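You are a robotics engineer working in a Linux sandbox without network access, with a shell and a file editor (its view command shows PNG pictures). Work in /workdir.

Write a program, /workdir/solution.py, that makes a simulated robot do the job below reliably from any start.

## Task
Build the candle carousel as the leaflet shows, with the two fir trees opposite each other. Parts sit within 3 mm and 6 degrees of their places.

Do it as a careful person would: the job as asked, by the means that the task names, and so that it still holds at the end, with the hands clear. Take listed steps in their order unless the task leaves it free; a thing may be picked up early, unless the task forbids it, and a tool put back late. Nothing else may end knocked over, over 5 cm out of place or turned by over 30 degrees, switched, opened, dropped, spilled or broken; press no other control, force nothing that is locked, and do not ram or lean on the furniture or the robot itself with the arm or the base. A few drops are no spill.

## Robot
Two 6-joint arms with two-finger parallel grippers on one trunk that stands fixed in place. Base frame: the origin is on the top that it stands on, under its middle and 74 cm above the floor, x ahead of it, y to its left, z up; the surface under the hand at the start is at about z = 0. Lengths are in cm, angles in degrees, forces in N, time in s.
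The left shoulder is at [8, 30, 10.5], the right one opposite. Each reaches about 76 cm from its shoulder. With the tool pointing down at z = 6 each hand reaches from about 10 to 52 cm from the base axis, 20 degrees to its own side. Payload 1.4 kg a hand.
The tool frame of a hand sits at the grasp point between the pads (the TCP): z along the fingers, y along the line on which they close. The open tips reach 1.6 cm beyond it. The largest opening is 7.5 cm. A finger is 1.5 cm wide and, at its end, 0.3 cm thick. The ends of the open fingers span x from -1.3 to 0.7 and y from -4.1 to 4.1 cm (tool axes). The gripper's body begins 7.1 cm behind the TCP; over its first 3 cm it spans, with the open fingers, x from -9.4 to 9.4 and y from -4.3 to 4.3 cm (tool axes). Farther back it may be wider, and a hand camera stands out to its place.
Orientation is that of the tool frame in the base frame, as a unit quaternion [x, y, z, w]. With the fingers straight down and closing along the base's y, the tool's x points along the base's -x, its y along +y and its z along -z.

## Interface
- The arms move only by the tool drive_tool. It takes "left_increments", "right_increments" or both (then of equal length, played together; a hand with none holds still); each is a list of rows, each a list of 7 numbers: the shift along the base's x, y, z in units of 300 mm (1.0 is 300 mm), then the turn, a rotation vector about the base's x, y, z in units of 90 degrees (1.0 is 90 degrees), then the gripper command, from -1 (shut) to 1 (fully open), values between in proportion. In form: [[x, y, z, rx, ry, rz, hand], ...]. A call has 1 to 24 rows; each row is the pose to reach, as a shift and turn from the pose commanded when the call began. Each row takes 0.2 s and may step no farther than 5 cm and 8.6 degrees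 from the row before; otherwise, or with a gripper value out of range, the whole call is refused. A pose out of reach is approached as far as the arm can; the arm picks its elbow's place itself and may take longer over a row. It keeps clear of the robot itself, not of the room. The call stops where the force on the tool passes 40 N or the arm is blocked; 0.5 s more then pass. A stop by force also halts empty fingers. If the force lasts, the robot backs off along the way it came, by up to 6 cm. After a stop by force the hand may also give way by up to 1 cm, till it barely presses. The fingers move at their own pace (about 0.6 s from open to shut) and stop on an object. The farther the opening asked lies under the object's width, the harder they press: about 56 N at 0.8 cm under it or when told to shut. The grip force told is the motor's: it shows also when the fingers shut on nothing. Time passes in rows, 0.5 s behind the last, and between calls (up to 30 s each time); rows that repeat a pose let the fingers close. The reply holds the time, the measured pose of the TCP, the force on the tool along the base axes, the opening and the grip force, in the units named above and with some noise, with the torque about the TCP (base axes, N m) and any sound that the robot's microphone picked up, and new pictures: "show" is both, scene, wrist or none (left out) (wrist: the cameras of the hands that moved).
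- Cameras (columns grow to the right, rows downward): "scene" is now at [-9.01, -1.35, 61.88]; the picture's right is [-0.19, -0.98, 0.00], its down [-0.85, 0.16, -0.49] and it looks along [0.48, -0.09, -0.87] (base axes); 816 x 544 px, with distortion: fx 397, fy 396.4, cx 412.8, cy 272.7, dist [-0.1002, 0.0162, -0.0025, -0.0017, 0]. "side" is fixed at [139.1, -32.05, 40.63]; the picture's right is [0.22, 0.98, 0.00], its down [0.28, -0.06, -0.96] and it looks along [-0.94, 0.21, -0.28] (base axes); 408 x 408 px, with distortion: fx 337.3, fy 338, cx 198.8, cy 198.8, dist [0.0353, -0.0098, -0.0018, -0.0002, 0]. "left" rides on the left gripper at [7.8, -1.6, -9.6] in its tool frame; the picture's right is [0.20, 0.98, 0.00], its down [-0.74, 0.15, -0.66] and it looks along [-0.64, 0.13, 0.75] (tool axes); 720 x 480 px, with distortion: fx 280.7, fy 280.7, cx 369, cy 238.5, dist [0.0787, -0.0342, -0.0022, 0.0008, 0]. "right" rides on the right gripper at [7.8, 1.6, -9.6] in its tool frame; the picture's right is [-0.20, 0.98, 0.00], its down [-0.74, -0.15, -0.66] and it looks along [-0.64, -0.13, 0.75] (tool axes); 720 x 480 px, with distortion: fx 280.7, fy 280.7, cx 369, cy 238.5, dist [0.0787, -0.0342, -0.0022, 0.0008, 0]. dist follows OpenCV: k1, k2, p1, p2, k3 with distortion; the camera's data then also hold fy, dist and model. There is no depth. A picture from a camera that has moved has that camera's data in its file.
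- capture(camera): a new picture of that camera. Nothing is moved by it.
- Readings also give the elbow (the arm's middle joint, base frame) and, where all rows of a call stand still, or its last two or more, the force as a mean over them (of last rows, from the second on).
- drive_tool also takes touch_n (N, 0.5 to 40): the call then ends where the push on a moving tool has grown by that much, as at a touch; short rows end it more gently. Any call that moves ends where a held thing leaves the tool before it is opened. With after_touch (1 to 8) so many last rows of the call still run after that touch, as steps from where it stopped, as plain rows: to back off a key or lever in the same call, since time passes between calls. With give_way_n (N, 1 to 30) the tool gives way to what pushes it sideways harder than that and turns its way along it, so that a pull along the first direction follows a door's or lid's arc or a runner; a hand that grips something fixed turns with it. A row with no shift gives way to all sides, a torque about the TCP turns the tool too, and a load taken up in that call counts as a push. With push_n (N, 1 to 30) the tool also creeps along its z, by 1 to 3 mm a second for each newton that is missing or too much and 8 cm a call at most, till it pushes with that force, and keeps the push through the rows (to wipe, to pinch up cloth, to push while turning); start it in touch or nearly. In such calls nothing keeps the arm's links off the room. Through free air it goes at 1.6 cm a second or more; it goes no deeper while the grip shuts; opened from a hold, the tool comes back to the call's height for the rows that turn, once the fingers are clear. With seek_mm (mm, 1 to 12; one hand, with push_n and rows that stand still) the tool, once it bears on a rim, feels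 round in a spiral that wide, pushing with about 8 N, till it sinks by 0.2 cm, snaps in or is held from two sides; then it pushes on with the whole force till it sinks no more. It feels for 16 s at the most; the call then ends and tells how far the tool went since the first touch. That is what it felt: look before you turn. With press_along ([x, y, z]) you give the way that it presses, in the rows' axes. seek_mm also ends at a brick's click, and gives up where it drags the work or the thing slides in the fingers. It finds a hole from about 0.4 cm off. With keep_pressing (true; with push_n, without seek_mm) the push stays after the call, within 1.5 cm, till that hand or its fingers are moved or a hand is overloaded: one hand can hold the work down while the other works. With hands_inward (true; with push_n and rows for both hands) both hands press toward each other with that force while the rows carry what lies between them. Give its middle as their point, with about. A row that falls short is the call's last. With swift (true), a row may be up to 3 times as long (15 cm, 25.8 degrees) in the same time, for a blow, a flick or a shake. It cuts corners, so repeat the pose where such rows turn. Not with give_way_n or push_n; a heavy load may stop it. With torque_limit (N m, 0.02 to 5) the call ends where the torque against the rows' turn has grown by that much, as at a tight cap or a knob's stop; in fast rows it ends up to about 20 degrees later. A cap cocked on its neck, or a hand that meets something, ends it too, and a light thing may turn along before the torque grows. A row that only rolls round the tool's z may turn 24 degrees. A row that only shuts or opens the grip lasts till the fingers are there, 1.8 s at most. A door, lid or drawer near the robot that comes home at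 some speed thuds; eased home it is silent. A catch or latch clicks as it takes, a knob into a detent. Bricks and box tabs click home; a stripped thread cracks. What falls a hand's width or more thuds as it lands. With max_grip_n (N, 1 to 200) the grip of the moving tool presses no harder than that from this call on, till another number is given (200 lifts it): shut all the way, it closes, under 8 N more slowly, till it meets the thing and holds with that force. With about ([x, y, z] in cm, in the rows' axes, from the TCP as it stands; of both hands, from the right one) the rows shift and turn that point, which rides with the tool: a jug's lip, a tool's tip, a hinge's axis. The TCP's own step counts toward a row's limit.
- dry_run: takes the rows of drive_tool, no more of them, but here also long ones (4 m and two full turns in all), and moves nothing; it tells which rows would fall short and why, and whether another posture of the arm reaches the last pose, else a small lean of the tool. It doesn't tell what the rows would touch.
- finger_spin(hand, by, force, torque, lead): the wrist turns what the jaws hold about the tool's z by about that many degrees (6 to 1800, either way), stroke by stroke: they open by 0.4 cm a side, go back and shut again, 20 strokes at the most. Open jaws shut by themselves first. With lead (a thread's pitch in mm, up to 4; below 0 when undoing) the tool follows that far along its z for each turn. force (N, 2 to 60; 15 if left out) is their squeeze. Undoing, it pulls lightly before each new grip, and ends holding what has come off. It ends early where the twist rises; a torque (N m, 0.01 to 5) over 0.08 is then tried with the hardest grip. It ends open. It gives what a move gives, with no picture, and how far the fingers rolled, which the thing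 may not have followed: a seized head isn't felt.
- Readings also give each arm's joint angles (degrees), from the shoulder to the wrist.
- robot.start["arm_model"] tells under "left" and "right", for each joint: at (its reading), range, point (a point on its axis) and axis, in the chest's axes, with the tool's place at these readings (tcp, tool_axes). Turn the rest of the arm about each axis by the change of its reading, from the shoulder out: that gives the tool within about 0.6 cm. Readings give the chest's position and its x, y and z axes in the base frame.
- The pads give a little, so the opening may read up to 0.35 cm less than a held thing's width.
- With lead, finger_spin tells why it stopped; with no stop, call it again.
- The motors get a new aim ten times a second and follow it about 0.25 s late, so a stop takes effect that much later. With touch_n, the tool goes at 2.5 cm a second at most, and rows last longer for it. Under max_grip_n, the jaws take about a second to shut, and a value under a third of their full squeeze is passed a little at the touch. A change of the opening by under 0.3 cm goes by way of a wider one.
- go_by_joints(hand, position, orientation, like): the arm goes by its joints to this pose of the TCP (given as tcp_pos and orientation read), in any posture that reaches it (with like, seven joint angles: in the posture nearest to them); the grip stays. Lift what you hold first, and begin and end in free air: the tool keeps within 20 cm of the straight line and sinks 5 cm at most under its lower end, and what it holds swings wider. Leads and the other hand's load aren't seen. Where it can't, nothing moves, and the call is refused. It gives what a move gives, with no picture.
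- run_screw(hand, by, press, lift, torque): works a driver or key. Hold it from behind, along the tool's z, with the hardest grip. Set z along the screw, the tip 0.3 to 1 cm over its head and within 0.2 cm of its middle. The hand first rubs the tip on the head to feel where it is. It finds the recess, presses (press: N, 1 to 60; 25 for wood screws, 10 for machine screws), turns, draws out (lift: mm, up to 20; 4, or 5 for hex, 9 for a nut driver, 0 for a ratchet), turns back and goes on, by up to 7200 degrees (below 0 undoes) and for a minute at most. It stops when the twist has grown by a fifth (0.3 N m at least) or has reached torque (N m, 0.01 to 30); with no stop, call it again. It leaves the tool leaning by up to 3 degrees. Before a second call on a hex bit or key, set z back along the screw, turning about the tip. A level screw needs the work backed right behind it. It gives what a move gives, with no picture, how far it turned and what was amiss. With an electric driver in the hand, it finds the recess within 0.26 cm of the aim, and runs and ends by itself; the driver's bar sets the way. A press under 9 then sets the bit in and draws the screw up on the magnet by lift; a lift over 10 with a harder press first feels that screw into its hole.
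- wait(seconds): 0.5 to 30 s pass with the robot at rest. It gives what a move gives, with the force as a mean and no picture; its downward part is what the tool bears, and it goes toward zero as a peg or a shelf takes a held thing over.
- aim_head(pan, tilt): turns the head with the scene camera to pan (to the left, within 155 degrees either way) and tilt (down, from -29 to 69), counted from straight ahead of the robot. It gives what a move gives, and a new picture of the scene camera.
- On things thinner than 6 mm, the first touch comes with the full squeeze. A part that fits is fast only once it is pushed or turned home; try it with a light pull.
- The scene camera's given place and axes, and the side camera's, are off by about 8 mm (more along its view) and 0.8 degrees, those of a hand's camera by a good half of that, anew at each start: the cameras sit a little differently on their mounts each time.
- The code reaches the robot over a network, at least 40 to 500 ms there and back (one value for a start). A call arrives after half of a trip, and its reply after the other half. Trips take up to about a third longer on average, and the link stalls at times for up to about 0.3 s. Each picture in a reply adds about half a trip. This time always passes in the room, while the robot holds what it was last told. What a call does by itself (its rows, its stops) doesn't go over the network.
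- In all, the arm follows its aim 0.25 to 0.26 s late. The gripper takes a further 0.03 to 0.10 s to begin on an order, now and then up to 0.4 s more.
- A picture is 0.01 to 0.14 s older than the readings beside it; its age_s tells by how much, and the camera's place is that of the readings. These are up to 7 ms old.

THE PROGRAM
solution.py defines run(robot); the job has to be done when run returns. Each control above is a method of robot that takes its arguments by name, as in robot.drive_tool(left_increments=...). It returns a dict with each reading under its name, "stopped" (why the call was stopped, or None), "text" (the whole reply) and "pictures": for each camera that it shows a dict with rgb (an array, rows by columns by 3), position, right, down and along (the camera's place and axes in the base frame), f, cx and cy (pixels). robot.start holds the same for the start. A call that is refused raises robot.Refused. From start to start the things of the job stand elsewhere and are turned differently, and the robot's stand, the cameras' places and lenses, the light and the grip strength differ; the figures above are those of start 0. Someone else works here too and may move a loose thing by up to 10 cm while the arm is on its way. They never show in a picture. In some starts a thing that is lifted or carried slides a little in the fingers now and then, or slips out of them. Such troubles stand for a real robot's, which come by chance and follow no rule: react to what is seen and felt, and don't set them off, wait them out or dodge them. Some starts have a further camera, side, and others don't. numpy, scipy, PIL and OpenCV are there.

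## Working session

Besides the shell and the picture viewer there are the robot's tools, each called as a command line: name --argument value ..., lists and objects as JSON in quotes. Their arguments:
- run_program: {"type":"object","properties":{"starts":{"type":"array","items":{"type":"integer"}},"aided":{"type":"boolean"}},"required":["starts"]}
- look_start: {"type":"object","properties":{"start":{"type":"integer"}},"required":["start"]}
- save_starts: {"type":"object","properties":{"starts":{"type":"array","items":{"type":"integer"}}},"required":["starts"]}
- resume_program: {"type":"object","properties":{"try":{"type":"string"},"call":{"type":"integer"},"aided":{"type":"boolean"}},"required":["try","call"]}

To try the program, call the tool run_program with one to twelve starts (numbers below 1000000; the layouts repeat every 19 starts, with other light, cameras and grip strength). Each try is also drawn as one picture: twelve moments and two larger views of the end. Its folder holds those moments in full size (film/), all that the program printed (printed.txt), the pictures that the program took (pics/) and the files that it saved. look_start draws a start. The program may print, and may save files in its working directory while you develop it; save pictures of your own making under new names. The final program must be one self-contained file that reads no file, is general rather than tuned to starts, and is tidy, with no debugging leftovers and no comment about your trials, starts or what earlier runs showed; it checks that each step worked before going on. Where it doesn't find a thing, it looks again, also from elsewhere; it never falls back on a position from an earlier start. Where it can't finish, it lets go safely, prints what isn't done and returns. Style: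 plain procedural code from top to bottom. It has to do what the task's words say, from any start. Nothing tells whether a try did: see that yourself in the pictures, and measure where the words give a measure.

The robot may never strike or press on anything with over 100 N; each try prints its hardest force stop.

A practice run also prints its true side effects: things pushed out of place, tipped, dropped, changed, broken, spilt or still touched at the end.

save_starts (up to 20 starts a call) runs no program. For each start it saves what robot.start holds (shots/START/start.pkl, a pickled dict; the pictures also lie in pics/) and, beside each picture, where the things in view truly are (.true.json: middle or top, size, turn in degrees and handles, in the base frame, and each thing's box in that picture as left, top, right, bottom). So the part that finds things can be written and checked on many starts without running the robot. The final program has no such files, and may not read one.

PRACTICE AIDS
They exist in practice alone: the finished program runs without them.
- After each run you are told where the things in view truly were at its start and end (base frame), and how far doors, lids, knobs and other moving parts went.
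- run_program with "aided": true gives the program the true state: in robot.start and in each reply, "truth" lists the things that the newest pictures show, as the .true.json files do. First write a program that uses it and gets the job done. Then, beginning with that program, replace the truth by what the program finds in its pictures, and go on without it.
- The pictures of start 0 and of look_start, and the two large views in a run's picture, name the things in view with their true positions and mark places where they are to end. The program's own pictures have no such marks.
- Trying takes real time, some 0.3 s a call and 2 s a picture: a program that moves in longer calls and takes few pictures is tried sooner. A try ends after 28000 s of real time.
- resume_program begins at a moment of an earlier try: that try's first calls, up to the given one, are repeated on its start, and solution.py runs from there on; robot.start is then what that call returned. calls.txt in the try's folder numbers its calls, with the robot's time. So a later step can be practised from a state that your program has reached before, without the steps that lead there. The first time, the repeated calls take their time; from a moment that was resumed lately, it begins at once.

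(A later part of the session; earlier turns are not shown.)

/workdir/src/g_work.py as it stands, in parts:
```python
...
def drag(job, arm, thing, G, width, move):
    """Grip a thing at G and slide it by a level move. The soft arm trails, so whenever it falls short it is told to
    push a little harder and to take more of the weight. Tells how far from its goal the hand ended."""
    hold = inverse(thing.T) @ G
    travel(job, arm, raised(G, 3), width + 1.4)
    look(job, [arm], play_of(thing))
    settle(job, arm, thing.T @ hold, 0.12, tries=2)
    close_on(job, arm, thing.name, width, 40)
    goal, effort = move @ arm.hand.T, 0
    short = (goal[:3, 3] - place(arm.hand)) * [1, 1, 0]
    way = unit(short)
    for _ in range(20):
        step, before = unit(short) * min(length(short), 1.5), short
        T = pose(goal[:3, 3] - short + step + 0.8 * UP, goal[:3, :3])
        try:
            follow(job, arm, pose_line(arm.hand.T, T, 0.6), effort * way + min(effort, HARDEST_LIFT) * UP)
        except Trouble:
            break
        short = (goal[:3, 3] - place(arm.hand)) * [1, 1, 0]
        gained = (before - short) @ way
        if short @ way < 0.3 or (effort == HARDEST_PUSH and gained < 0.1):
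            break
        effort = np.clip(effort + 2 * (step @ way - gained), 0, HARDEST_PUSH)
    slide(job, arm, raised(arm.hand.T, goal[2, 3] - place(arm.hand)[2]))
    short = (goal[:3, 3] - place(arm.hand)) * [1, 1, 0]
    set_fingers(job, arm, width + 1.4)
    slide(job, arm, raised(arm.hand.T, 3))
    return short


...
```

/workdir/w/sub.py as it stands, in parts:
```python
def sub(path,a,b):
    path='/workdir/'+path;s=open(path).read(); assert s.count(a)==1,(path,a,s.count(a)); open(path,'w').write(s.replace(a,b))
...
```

run_program --starts '[1,308,315,210,201,204,207,100]' --aided true

```text
start 1: the program ran to its end; ended at 167 s after 94 calls; force stops 0; side effects: none; picture: runs/030_start1/film.png
truly, at the start (base frame, cm): carousel base middle [41.0, -9.9, 2.8], turned 135.0 degrees; carousel turntable middle [23.3, -2.8, 9.3], turned 135.0 degrees; wooden fir tree middle [35.4, 7.1, 3.5], turned 135.0 degrees; wooden snowman middle [27.6, 14.8, 3.4], turned 135.0 degrees; wooden fir tree middle [31.5, 11.0, 3.5], turned 135.0 degrees; wooden toadstool middle [23.7, 18.7, 2.8], turned 135.0 degrees; red candle middle [40.7, 12.4, 4.2], turned 135.0 degrees; red candle middle [36.8, 16.3, 4.2], turned 135.0 degrees; red candle middle [32.9, 20.2, 4.2], turned 135.0 degrees; red candle middle [29.0, 24.0, 4.2], turned 135.0 degrees; carousel pillar middle [15.6, 2.8, 7.9], turned 135.0 degrees; carousel pillar middle [11.3, 7.1, 7.9], turned 135.0 degrees; carousel crossbar middle [24.4, 8.8, 1.3], turned 135.0 degrees; carousel hub middle [59.0, -7.4, 3.2], turned 135.0 degrees; carousel vane middle [72.5, -25.8, 2.5], turned -135.0 degrees; carousel vane middle [67.5, -20.9, 2.5], turned -135.0 degrees
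truly, at the end (base frame, cm): carousel base middle [40.5, -9.9, 2.8], turned 134.0 degrees; carousel turntable middle [22.9, -2.4, 9.3], turned 134.0 degrees; wooden fir tree middle [35.1, 7.3, 3.5], turned 134.0 degrees; wooden snowman middle [27.4, 15.3, 3.4], turned 134.0 degrees; wooden fir tree middle [31.3, 11.4, 3.5], turned 134.0 degrees; wooden toadstool middle [23.6, 19.3, 2.8], turned 134.0 degrees; red candle middle [40.5, 12.5, 4.2], turned 135.0 degrees; red candle middle [36.7, 16.4, 4.2], turned 135.0 degrees; red candle middle [32.8, 20.4, 4.2], turned 135.0 degrees; red candle middle [29.0, 24.3, 4.2], turned 135.0 degrees; carousel pillar middle [15.2, 3.3, 7.9], turned 133.0 degrees; carousel pillar middle [11.1, 7.7, 7.9], turned 133.0 degrees; carousel crossbar middle [24.1, 9.3, 1.3], turned 134.0 degrees; carousel hub middle [58.6, -7.7, 3.2], turned 134.0 degrees; carousel vane middle [71.6, -26.2, 2.5], turned -138.0 degrees; carousel vane middle [66.8, -21.2, 2.5], turned -138.0 degrees

start 308: the program ran to its end; ended at 163 s after 93 calls; force stops 0; side effects: none; picture: runs/030_start308/film.png
truly, at the start (base frame, cm): carousel base middle [41.0, -9.9, 2.8], turned 135.0 degrees; carousel turntable middle [23.3, -2.8, 9.3], turned 135.0 degrees; wooden fir tree middle [35.4, 7.1, 3.5], turned 135.0 degrees; wooden snowman middle [27.6, 14.8, 3.4], turned 135.0 degrees; wooden fir tree middle [31.5, 11.0, 3.5], turned 135.0 degrees; wooden toadstool middle [23.7, 18.7, 2.8], turned 135.0 degrees; red candle middle [40.7, 12.4, 4.2], turned 135.0 degrees; red candle middle [36.8, 16.3, 4.2], turned 135.0 degrees; red candle middle [32.9, 20.2, 4.2], turned 135.0 degrees; red candle middle [29.0,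 24.0, 4.2], turned 135.0 degrees; carousel pillar middle [15.6, 2.8, 7.9], turned 135.0 degrees; carousel pillar middle [11.3, 7.1, 7.9], turned 135.0 degrees; carousel crossbar middle [24.4, 8.8, 1.3], turned 135.0 degrees; carousel hub middle [59.0, -7.4, 3.2], turned 135.0 degrees; carousel vane middle [72.5, -25.8, 2.5], turned -135.0 degrees; carousel vane middle [67.5, -20.9, 2.5], turned -135.0 degrees
truly, at the end (base frame, cm): carousel base middle [39.9, -8.9, 2.8], turned 134.0 degrees; carousel turntable middle [22.3, -1.6, 9.3], turned 134.0 degrees; wooden fir tree middle [34.5, 8.3, 3.5], turned 134.0 degrees; wooden snowman middle [26.8, 16.2, 3.4], turned 134.0 degrees; wooden fir tree middle [30.7, 12.2, 3.5], turned 134.0 degrees; wooden toadstool middle [23.0, 20.1, 2.8], turned 134.0 degrees; red candle middle [39.8, 13.4, 4.2], turned 135.0 degrees; red candle middle [36.0, 17.3, 4.2], turned 134.0 degrees; red candle middle [32.1, 21.3, 4.2], turned 134.0 degrees; red candle middle [28.3, 25.2, 4.2], turned 133.0 degrees; carousel pillar middle [14.6, 4.2, 7.9], turned 133.0 degrees; carousel pillar middle [10.4, 8.5, 7.9], turned 134.0 degrees; carousel crossbar middle [23.5, 10.2, 1.3], turned 134.0 degrees; carousel hub middle [58.0, -6.7, 3.2], turned 134.0 degrees; carousel vane middle [71.1, -25.2, 2.5], turned -137.0 degrees; carousel vane middle [66.2, -20.2, 2.5], turned -137.0 degrees

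start 315: the program ran to its end; ended at 168 s after 93 calls; force stops 0; side effects: none; picture: runs/030_start315/film.png
truly, at the start (base frame, cm): carousel base middle [41.0, -9.9, 2.8], turned 135.0 degrees; carousel turntable middle [23.3, -2.8, 9.3], turned 135.0 degrees; wooden fir tree middle [35.4, 7.1, 3.5], turned 135.0 degrees; wooden snowman middle [27.6, 14.8, 3.4], turned 135.0 degrees; wooden fir tree middle [31.5, 11.0, 3.5], turned 135.0 degrees; wooden toadstool middle [23.7, 18.7, 2.8], turned 135.0 degrees; red candle middle [40.7, 12.4, 4.2], turned 135.0 degrees; red candle middle [36.8, 16.3, 4.2], turned 135.0 degrees; red candle middle [32.9, 20.2, 4.2], turned 135.0 degrees; red candle middle [29.0, 24.0, 4.2], turned 135.0 degrees; carousel pillar middle [15.6, 2.8, 7.9], turned 135.0 degrees; carousel pillar middle [11.3, 7.1, 7.9], turned 135.0 degrees; carousel crossbar middle [24.4, 8.8, 1.3], turned 135.0 degrees; carousel hub middle [59.0, -7.4, 3.2], turned 135.0 degrees; carousel vane middle [72.5, -25.8, 2.5], turned -135.0 degrees; carousel vane middle [67.5, -20.9, 2.5], turned -135.0 degrees
truly, at the end (base frame, cm): carousel base middle [40.9, -10.2, 2.8], turned 134.0 degrees; carousel turntable middle [23.3, -2.7, 9.3], turned 134.0 degrees; wooden fir tree middle [35.6, 6.9, 3.5], turned 133.0 degrees; wooden snowman middle [28.0, 14.9, 3.4], turned 134.0 degrees; wooden fir tree middle [31.8, 10.9, 3.5], turned 134.0 degrees; wooden toadstool middle [24.2, 18.9, 2.8], turned 134.0 degrees; red candle middle [41.0, 12.1, 4.2], turned 134.0 degrees; red candle middle [37.2, 16.1, 4.2], turned 133.0 degrees; red candle middle [33.4, 20.1, 4.2], turned 133.0 degrees; red candle middle [29.6,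 24.0, 4.2], turned 133.0 degrees; carousel pillar middle [15.7, 3.1, 7.9], turned 132.0 degrees; carousel pillar middle [11.5, 7.4, 7.9], turned 132.0 degrees; carousel crossbar middle [24.7, 9.0, 1.3], turned 134.0 degrees; carousel hub middle [59.0, -8.1, 3.2], turned 134.0 degrees; carousel vane middle [72.0, -26.7, 2.5], turned -137.0 degrees; carousel vane middle [67.1, -21.7, 2.5], turned -137.0 degrees

start 210: the program ran to its end; ended at 141 s after 77 calls; force stops 0; side effects: none; picture: runs/030_start210/film.png
truly, at the start (base frame, cm): carousel base middle [41.0, -9.9, 2.8], turned 135.0 degrees; carousel turntable middle [23.3, -2.8, 9.3], turned 135.0 degrees; wooden fir tree middle [35.4, 7.1, 3.5], turned 135.0 degrees; wooden snowman middle [27.6, 14.8, 3.4], turned 135.0 degrees; wooden fir tree middle [31.5, 11.0, 3.5], turned 135.0 degrees; wooden toadstool middle [23.7, 18.7, 2.8], turned 135.0 degrees; red candle middle [40.7, 12.4, 4.2], turned 135.0 degrees; red candle middle [36.8, 16.3, 4.2], turned 135.0 degrees; red candle middle [32.9, 20.2, 4.2], turned 135.0 degrees; red candle middle [29.0, 24.0, 4.2], turned 135.0 degrees; carousel pillar middle [15.6, 2.8, 7.9], turned 135.0 degrees; carousel pillar middle [11.3, 7.1, 7.9], turned 135.0 degrees; carousel crossbar middle [24.4, 8.8, 1.3], turned 135.0 degrees; carousel hub middle [59.0, -7.4, 3.2], turned 135.0 degrees; carousel vane middle [72.5, -25.8, 2.5], turned -135.0 degrees; carousel vane middle [67.5, -20.9, 2.5], turned -135.0 degrees
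truly, at the end (base frame, cm): carousel base middle [40.1, -9.8, 2.8], turned 134.0 degrees; carousel turntable middle [22.5, -2.2, 9.3], turned 134.0 degrees; wooden fir tree middle [34.9, 7.4, 3.5], turned 133.0 degrees; wooden snowman middle [27.3, 15.4, 3.4], turned 134.0 degrees; wooden fir tree middle [31.1, 11.4, 3.5], turned 134.0 degrees; wooden toadstool middle [23.5, 19.4, 2.8], turned 134.0 degrees; red candle middle [40.2, 12.6, 4.2], turned 134.0 degrees; red candle middle [36.4, 16.5, 4.2], turned 134.0 degrees; red candle middle [32.6, 20.5, 4.2], turned 135.0 degrees; red candle middle [28.8, 24.5, 4.2], turned 134.0 degrees; carousel pillar middle [14.9, 3.6, 7.9], turned 133.0 degrees; carousel pillar middle [10.7, 7.9, 7.9], turned 133.0 degrees; carousel crossbar middle [24.0, 9.4, 1.3], turned 133.0 degrees; carousel hub middle [58.1, -7.7, 3.2], turned 134.0 degrees; carousel vane middle [71.0, -26.3, 2.5], turned -138.0 degrees; carousel vane middle [66.2, -21.3, 2.5], turned -138.0 degrees

start 201: the program ran to its end; ended at 192 s after 92 calls; force stops 0; side effects: none; picture: runs/030_start201/film.png
truly, at the start (base frame, cm): carousel base middle [41.0, -9.9, 2.8], turned 135.0 degrees; carousel turntable middle [23.3, -2.8, 9.3], turned 135.0 degrees; wooden fir tree middle [35.4, 7.1, 3.5], turned 135.0 degrees; wooden snowman middle [27.6, 14.8, 3.4], turned 135.0 degrees; wooden fir tree middle [31.5, 11.0, 3.5], turned 135.0 degrees; wooden toadstool middle [23.7, 18.7, 2.8], turned 135.0 degrees; red candle middle [40.7, 12.4, 4.2], turned 135.0 degrees; red candle middle [36.8, 16.3, 4.2], turned 135.0 degrees; red candle middle [32.9, 20.2, 4.2], turned 135.0 degrees; red candle middle [29.0,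 24.0, 4.2], turned 135.0 degrees; carousel pillar middle [15.6, 2.8, 7.9], turned 135.0 degrees; carousel pillar middle [11.3, 7.1, 7.9], turned 135.0 degrees; carousel crossbar middle [24.4, 8.8, 1.3], turned 135.0 degrees; carousel hub middle [59.0, -7.4, 3.2], turned 135.0 degrees; carousel vane middle [72.5, -25.8, 2.5], turned -135.0 degrees; carousel vane middle [67.5, -20.9, 2.5], turned -135.0 degrees
truly, at the end (base frame, cm): carousel base middle [40.4, -9.5, 2.8], turned 134.0 degrees; carousel turntable middle [22.8, -2.1, 9.3], turned 134.0 degrees; wooden fir tree middle [35.0, 7.7, 3.5], turned 134.0 degrees; wooden snowman middle [27.3, 15.7, 3.4], turned 134.0 degrees; wooden fir tree middle [31.1, 11.7, 3.5], turned 134.0 degrees; wooden toadstool middle [23.4, 19.7, 2.8], turned 134.0 degrees; red candle middle [40.4, 12.8, 4.2], turned 135.0 degrees; red candle middle [36.5, 16.8, 4.2], turned 133.0 degrees; red candle middle [32.7, 20.7, 4.2], turned 133.0 degrees; red candle middle [28.9, 24.7, 4.2], turned 133.0 degrees; carousel pillar middle [15.1, 3.7, 7.9], turned 132.0 degrees; carousel pillar middle [10.9, 8.0, 7.9], turned 132.0 degrees; carousel crossbar middle [24.0, 9.7, 1.3], turned 134.0 degrees; carousel hub middle [58.5, -7.3, 3.2], turned 134.0 degrees; carousel vane middle [71.5, -25.8, 2.5], turned -138.0 degrees; carousel vane middle [66.7, -20.8, 2.5], turned -138.0 degrees

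start 204: the program ran to its end; ended at 180 s after 95 calls; force stops 0; side effects: none; picture: runs/030_start204/film.png
truly, at the start (base frame, cm): carousel base middle [41.0, -9.9, 2.8], turned 135.0 degrees; carousel turntable middle [23.3, -2.8, 9.3], turned 135.0 degrees; wooden fir tree middle [35.4, 7.1, 3.5], turned 135.0 degrees; wooden snowman middle [27.6, 14.8, 3.4], turned 135.0 degrees; wooden fir tree middle [31.5, 11.0, 3.5], turned 135.0 degrees; wooden toadstool middle [23.7, 18.7, 2.8], turned 135.0 degrees; red candle middle [40.7, 12.4, 4.2], turned 135.0 degrees; red candle middle [36.8, 16.3, 4.2], turned 135.0 degrees; red candle middle [32.9, 20.2, 4.2], turned 135.0 degrees; red candle middle [29.0, 24.0, 4.2], turned 135.0 degrees; carousel pillar middle [15.6, 2.8, 7.9], turned 135.0 degrees; carousel pillar middle [11.3, 7.1, 7.9], turned 135.0 degrees; carousel crossbar middle [24.4, 8.8, 1.3], turned 135.0 degrees; carousel hub middle [59.0, -7.4, 3.2], turned 135.0 degrees; carousel vane middle [72.5, -25.8, 2.5], turned -135.0 degrees; carousel vane middle [67.5, -20.9, 2.5], turned -135.0 degrees
truly, at the end (base frame, cm): carousel base middle [40.4, -9.5, 2.8], turned 134.0 degrees; carousel turntable middle [22.8, -2.1, 9.3], turned 134.0 degrees; wooden fir tree middle [35.0, 7.7, 3.5], turned 134.0 degrees; wooden snowman middle [27.3, 15.6, 3.4], turned 134.0 degrees; wooden fir tree middle [31.2, 11.6, 3.5], turned 134.0 degrees; wooden toadstool middle [23.5, 19.5, 2.8], turned 134.0 degrees; red candle middle [40.3, 12.9, 4.2], turned 135.0 degrees; red candle middle [36.5, 16.8, 4.2], turned 134.0 degrees; red candle middle [32.6, 20.8, 4.2], turned 133.0 degrees; red candle middle [28.8, 24.7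, 4.2], turned 133.0 degrees; carousel pillar middle [15.1, 3.7, 7.9], turned 133.0 degrees; carousel pillar middle [10.9, 7.9, 7.9], turned 132.0 degrees; carousel crossbar middle [24.1, 9.6, 1.3], turned 134.0 degrees; carousel hub middle [58.5, -7.2, 3.2], turned 134.0 degrees; carousel vane middle [71.6, -25.7, 2.5], turned -137.0 degrees; carousel vane middle [66.7, -20.7, 2.5], turned -137.0 degrees
Trying again: the mat is not back in its place

start 207: the program ran to its end; ended at 133 s after 79 calls; force stops 0; side effects: none; picture: runs/030_start207/film.png
truly, at the start (base frame, cm): carousel base middle [41.0, -9.9, 2.8], turned 135.0 degrees; carousel turntable middle [23.3, -2.8, 9.3], turned 135.0 degrees; wooden fir tree middle [35.4, 7.1, 3.5], turned 135.0 degrees; wooden snowman middle [27.6, 14.8, 3.4], turned 135.0 degrees; wooden fir tree middle [31.5, 11.0, 3.5], turned 135.0 degrees; wooden toadstool middle [23.7, 18.7, 2.8], turned 135.0 degrees; red candle middle [40.7, 12.4, 4.2], turned 135.0 degrees; red candle middle [36.8, 16.3, 4.2], turned 135.0 degrees; red candle middle [32.9, 20.2, 4.2], turned 135.0 degrees; red candle middle [29.0, 24.0, 4.2], turned 135.0 degrees; carousel pillar middle [15.6, 2.8, 7.9], turned 135.0 degrees; carousel pillar middle [11.3, 7.1, 7.9], turned 135.0 degrees; carousel crossbar middle [24.4, 8.8, 1.3], turned 135.0 degrees; carousel hub middle [59.0, -7.4, 3.2], turned 135.0 degrees; carousel vane middle [72.5, -25.8, 2.5], turned -135.0 degrees; carousel vane middle [67.5, -20.9, 2.5], turned -135.0 degrees
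truly, at the end (base frame, cm): carousel base middle [39.7, -9.5, 2.8], turned 133.0 degrees; carousel turntable middle [22.2, -1.8, 9.3], turned 133.0 degrees; wooden fir tree middle [34.6, 7.7, 3.5], turned 133.0 degrees; wooden snowman middle [27.0, 15.8, 3.4], turned 133.0 degrees; wooden fir tree middle [30.8, 11.7, 3.5], turned 133.0 degrees; wooden toadstool middle [23.3, 19.8, 2.8], turned 133.0 degrees; red candle middle [40.0, 12.9, 4.2], turned 134.0 degrees; red candle middle [36.2, 16.9, 4.2], turned 133.0 degrees; red candle middle [32.4, 20.9, 4.2], turned 133.0 degrees; red candle middle [28.7, 24.9, 4.2], turned 133.0 degrees; carousel pillar middle [14.6, 4.1, 7.9], turned 132.0 degrees; carousel pillar middle [10.5, 8.5, 7.9], turned 132.0 degrees; carousel crossbar middle [23.7, 9.8, 1.3], turned 133.0 degrees; carousel hub middle [57.8, -7.5, 3.2], turned 133.0 degrees; carousel vane middle [70.6, -26.3, 2.5], turned -138.0 degrees; carousel vane middle [65.8, -21.2, 2.5], turned -138.0 degrees

start 100: the program ran to its end; ended at 162 s after 92 calls; force stops 0; side effects: none; picture: runs/030_start100/film.png
truly, at the start (base frame, cm): carousel base middle [41.0, -9.9, 2.8], turned 135.0 degrees; carousel turntable middle [23.3, -2.8, 9.3], turned 135.0 degrees; wooden fir tree middle [35.4, 7.1, 3.5], turned 135.0 degrees; wooden snowman middle [27.6, 14.8, 3.4], turned 135.0 degrees; wooden fir tree middle [31.5, 11.0, 3.5], turned 135.0 degrees; wooden toadstool middle [23.7, 18.7, 2.8], turned 135.0 degrees; red candle middle [40.7, 12.4, 4.2], turned 135.0 degrees; red candle middle [36.8, 16.3, 4.2], turned 135.0 degrees; red candle middle [32.9, 20.2, 4.2], turned 135.0 degrees; red candle middle [29.0,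 24.0, 4.2], turned 135.0 degrees; carousel pillar middle [15.6, 2.8, 7.9], turned 135.0 degrees; carousel pillar middle [11.3, 7.1, 7.9], turned 135.0 degrees; carousel crossbar middle [24.4, 8.8, 1.3], turned 135.0 degrees; carousel hub middle [59.0, -7.4, 3.2], turned 135.0 degrees; carousel vane middle [72.5, -25.8, 2.5], turned -135.0 degrees; carousel vane middle [67.5, -20.9, 2.5], turned -135.0 degrees
truly, at the end (base frame, cm): carousel base middle [39.7, -8.6, 2.8], turned 135.0 degrees; carousel turntable middle [22.1, -1.3, 9.3], turned 135.0 degrees; wooden fir tree middle [34.3, 8.5, 3.5], turned 134.0 degrees; wooden snowman middle [26.6, 16.3, 3.4], turned 135.0 degrees; wooden fir tree middle [30.5, 12.4, 3.5], turned 134.0 degrees; wooden toadstool middle [22.7, 20.3, 2.8], turned 135.0 degrees; red candle middle [39.5, 13.8, 4.2], turned 136.0 degrees; red candle middle [35.6, 17.7, 4.2], turned 136.0 degrees; red candle middle [31.8, 21.6, 4.2], turned 136.0 degrees; red candle middle [27.9, 25.5, 4.2], turned 136.0 degrees; carousel pillar middle [14.3, 4.4, 7.9], turned 134.0 degrees; carousel pillar middle [10.1, 8.7, 7.9], turned 134.0 degrees; carousel crossbar middle [23.4, 10.3, 1.3], turned 134.0 degrees; carousel hub middle [57.8, -6.2, 3.2], turned 135.0 degrees; carousel vane middle [70.9, -24.7, 2.5], turned -137.0 degrees; carousel vane middle [66.1, -19.7, 2.5], turned -137.0 degrees
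```

```bash
cd /workdir; for d in runs/030_*; do echo $(stat -c '%w' $d | cut -c12-19) $(stat -c '%w' $d/film.png | cut -c12-19) $d $(grep CPU $d/log.txt | cut -c1-60) stops $(grep -c STOPPED $d/log.txt); done; for k in 204 1; do echo == $k; grep 'TROUBLE\|CRASH\|SLID\|DRAGGED\|follow drag\|STOPPED' runs/030_start$k/log.txt | sed 's/  */ /g; s/; the commanded pose is now the measured one//; s/follow drag \[[^]]*\]//; s/array//g; s/t0 \[0.7, 4.8\]//' | cut -c1-130 | tail -n +$([ $k = 1 ] && echo 1 || echo 14) | head -34; done
```

```text
12:13:57 12:21:14 runs/030_start1 [94] CPU 34.74878411 real 412.76226782798767 stops 1
12:13:16 12:20:44 runs/030_start100 [92] CPU 34.566123992 real 426.20921897888184 stops 2
12:13:15 12:21:28 runs/030_start201 [92] CPU 33.920336113 real 470.10964941978455 stops 2
12:13:57 12:21:36 runs/030_start204 [95] CPU 34.426550423 real 436.5224497318268 stops 1
12:13:15 12:19:31 runs/030_start207 [79] CPU 31.198685925 real 353.8765013217926 stops 1
12:13:58 12:20:30 runs/030_start210 [77] CPU 32.36855007 real 370.2008719444275 stops 0
12:13:16 12:20:34 runs/030_start308 [93] CPU 32.598928142 real 413.40300154685974 stops 2
12:13:58 12:21:43 runs/030_start315 [93] CPU 33.901089162 real 440.34058237075806 stops 2
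== 204
[53]  [-1.7, -7.9, -9.7] (np.float64(4.7), ([0.4, 0.7, 0.1]))
[54]  [2.6, -8.3, -9.6] (np.float64(5.5), ([0.2, 0.4, 0. ]))
[57] DRAGGED short [-0.42 0.21 0. ] <[36.2, -5.4, 2.8] 133 >
[59] SLID [ 61.05 -29.42 1.12] [39.49 -3.69 0.7 ] 133.3 [37.32 -5.79 0.7 ] <[36.2, -5.4, 2.8] 133 > <[54.3, -3.4, 3.2] 133 t0 [0.7
[59] SLIDE mat [39.49 -3.69 0.7 ] [44.23 -8.14 0.7 ] <[36.2, -5.4, 2.8] 133 >
[67]  [-6.6, 2.0, 0.3] (np.float64(0.0), ([ 0. , -0.1, -0. ]))
[68]  [-8.9, 3.9, -2.8] (np.float64(2.7), ([ 0.1, -0.2, 0.2]))
[69]  [-0.9, 8.0, -2.4] (np.float64(5.4), ([ 0.1, -0.1, 0.1]))
[70] STOPPED drive_tool stopped in row 3 (right hand): the arm was blocked ['stops so far: 1', 'stopped in row 3 (right hand): the
[73] DRAGGED short [ 4.31 -4. -0. ] <[36.5, -5.7, 2.8] 133 >
[75] SLID [39.81 -4.04 0.7 ] [39.81 -4.04 0.7 ] 133.3 [37.65 -6.14 0.7 ] <[36.5, -5.7, 2.8] 133 > <[54.6, -3.8, 3.2] 133 t0 [0.7, 
[75] TROUBLE Trying again: the mat is not back in its place ['clear_up', 'put_mat_back']
[75] SLIDE mat [39.81 -4.04 0.7 ] [44.23 -8.14 0.7 ] <[36.5, -5.7, 2.8] 133 >
[83]  [-8.8, 1.2, -1.7] (np.float64(0.0), ([ 0.1, -0.2, 0. ]))
[84]  [-11.6, 2.7, -5.0] (np.float64(2.7), ([ 0.1, -0.1, 0.1]))
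[85]  [-13.4, 5.4, -6.2] (np.float64(5.4), ([ 0.1, -0.1, 0.1]))
[86]  [-16.1, 7.6, -8.3] (np.float64(8.0), ([ 0.2, -0.2, 0.1]))
[87]  [-21.3, 3.7, -9.6] (np.float64(8.0), ([ 1.3, -1.5, 0. ]))
[88]  [-17.4, 6.4, -10.7] (np.float64(8.0), ([ 1.1, -0.4, -0. ]))
[89]  [-15.8, 4.8, -7.0] (np.float64(8.0), ([ 1.3, -1.2, 0. ]))
[90]  [-14.9, 6.4, -9.8] (np.float64(8.0), ([ 0.4, -0.2, 0. ]))
[93] DRAGGED short [ 0.07 -0.51 -0. ] <[40.4, -9.5, 2.8] 134 >
[95] SLID [43.65 -7.69 0.7 ] [43.65 -7.69 0.7 ] 134.2 [41.52 -9.82 0.7 ] <[40.4, -9.5, 2.8] 134 > <[58.5, -7.2, 3.2] 134 t0 [0.7, 
== 1
[22] SLIDE vane [ 64.64 -32.43 1.12] [ 58.7 -28.18 1.12] <[41.0, -9.9, 2.8] 135 >
[32]  [11.9, -1.0, -1.4] (np.float64(0.0), ([-0.1, 0.1, 0. ]))
[33]  [4.2, -4.8, -5.7] (np.float64(2.8), ([-0.1, 0.1, -0. ]))
[34]  [13.8, -3.6, -9.5] (np.float64(5.5), ([-0.2, 0.1, 0.1]))
[35]  [18.2, -5.3, -9.1] (np.float64(8.0), ([-1. , 0.2, 0.1]))
[36]  [14.4, -6.3, -7.6] (np.float64(8.0), ([-1.4, 0.3, -0. ]))
[37]  [11.7, -7.2, -7.9] (np.float64(8.0), ([-1.2, 0.3, 0. ]))
[38]  [17.3, -6.5, -7.7] (np.float64(8.0), ([-1.2, 0.4, -0. ]))
[39]  [12.4, -6.6, -7.7] (np.float64(8.0), ([-1.2, 1.1, -0. ]))
[40]  [-4.8, -10.8, -10.2] (np.float64(8.0), ([-0.5, 0.7, -0. ]))
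[43] DRAGGED short [ 0.75 1.13 -0. ] <[35.5, -5.9, 2.8] 132 >
[51]  [-8.2, -7.0, -4.1] (np.float64(0.0), ([ 0.1, 0.2, -0. ]))
[52]  [6.1, -4.9, -2.0] (np.float64(2.6), ([0.1, 0.1, 0.1]))
[53]  [-7.0, -6.4, -10.4] (np.float64(5.3), ([0.9, 1.3, 0.1]))
[56] DRAGGED short [-0.19 0.14 -0. ] <[35.9, -5.2, 2.8] 133 >
[58] SLID [ 58.91 -28.4 1.12] [37.35 -2.68 0.7 ] 133.3 [35.21 -4.81 0.7 ] <[35.9, -5.2, 2.8] 133 > <[54.0, -3.2, 3.2] 133 t0 [0.7,
[58] SLIDE mat [37.35 -2.68 0.7 ] [42.34 -7.36 0.7 ] <[35.9, -5.2, 2.8] 133 >
[66]  [-10.2, 0.9, -1.6] (np.float64(0.0), ([ 0.1, -0.1, -0. ]))
[67]  [-6.6, 4.7, -4.6] (np.float64(2.7), ([ 0.1, -0.1, 0.1]))
[68]  [-15.2, 3.9, -7.1] (np.float64(5.5), ([ 0.1, -0.1, 0. ]))
[69]  [-19.8, 2.4, -13.6] (np.float64(8.0), ([ 0.6, -0.4, 0.2]))
[70] STOPPED drive_tool stopped in row 3 (right hand): the arm was blocked ['stops so far: 1', 'stopped in row 3 (right hand): the
[73] DRAGGED short [ 3.62 -3.85 -0. ] <[37.1, -6.0, 2.8] 134 >
[82]  [-8.6, 0.8, -2.5] (np.float64(0.0), ([ 0.1, -0.1, 0. ]))
[83]  [-11.3, 4.2, -4.4] (np.float64(2.7), ([ 0.1, -0.1, 0.1]))
[84]  [-16.6, 4.7, -8.3] (np.float64(5.4), ([ 0.1, -0.1, 0.1]))
[85]  [-15.3, 6.2, -10.1] (np.float64(8.0), ([ 0.3, -0.3, 0.1]))
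[86]  [-9.8, 4.0, -9.9] (np.float64(8.0), ([ 0.7, -1.8, 0.1]))
[87]  [-18.4, 6.2, -10.3] (np.float64(8.0), ([ 0.8, -0.4, -0.1]))
[88]  [-15.8, 7.1, -10.4] (np.float64(8.0), ([ 1. , -0.4, 0. ]))
[89]  [-21.7, 5.7, -14.1] (np.float64(8.0), ([ 0.7, -0.5, 0. ]))
[92] DRAGGED short [ 0.32 -0.09 -0. ] <[40.5, -9.9, 2.8] 134 >
[94] SLID [41.87 -7.31 0.7 ] [41.87 -7.31 0.7 ] 134.0 [39.75 -9.46 0.7 ] <[40.5, -9.9, 2.8] 134 > <[58.6, -7.7, 3.2] 134 t0 [0.7, 
```

```bash
cd /workdir; export OMP_NUM_THREADS=1; cat > /tmp/e.py <<'EOF'
exec(open('/workdir/w/sub.py').read())
sub('src/g_work.py','''        except Trouble:
            break
        short = (goal''','''        except Trouble:
            if arm.gap < width / 2:
                break
        short = (goal''')
EOF
python3 /tmp/e.py; ./mk w/xf.py; cp solution.py /tmp/sol_f.py; (SOL=/tmp/sol_f.py python3 w/fake.py 1 > /tmp/f1.txt 2>&1 &  BASE=45,-14,150 SOL=/tmp/sol_f.py python3 w/fake.py 2 > /tmp/f2.txt 2>&1 & wait); for k in 1 2; do tail -2 /tmp/f$k.txt; grep -c SITS /tmp/fake_start$k/log.txt; grep 'TROUBLE\|CRASH\|DRAGGED' /tmp/fake_start$k/log.txt | head -5; done; df -h /workdir | tail -1; du -sh runs/027_start308; du -sh runs
```

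```text
calls 388 rows 2674 pics 4 cpu 86
19
[287] DRAGGED short [0. 0. 0.] 
[380] DRAGGED short [ 0.  0. -0.] 
calls 399 rows 2740 pics 6 cpu 86
19
[12] DRAGGED short [0. 0. 0.] 
[300] DRAGGED short [0. 0. 0.] 
[393] DRAGGED short [ 0.  0. -0.] 
/dev/vda        252G  6.2G   76G   8% /
312M	runs/027_start308
4.4G	runs
```

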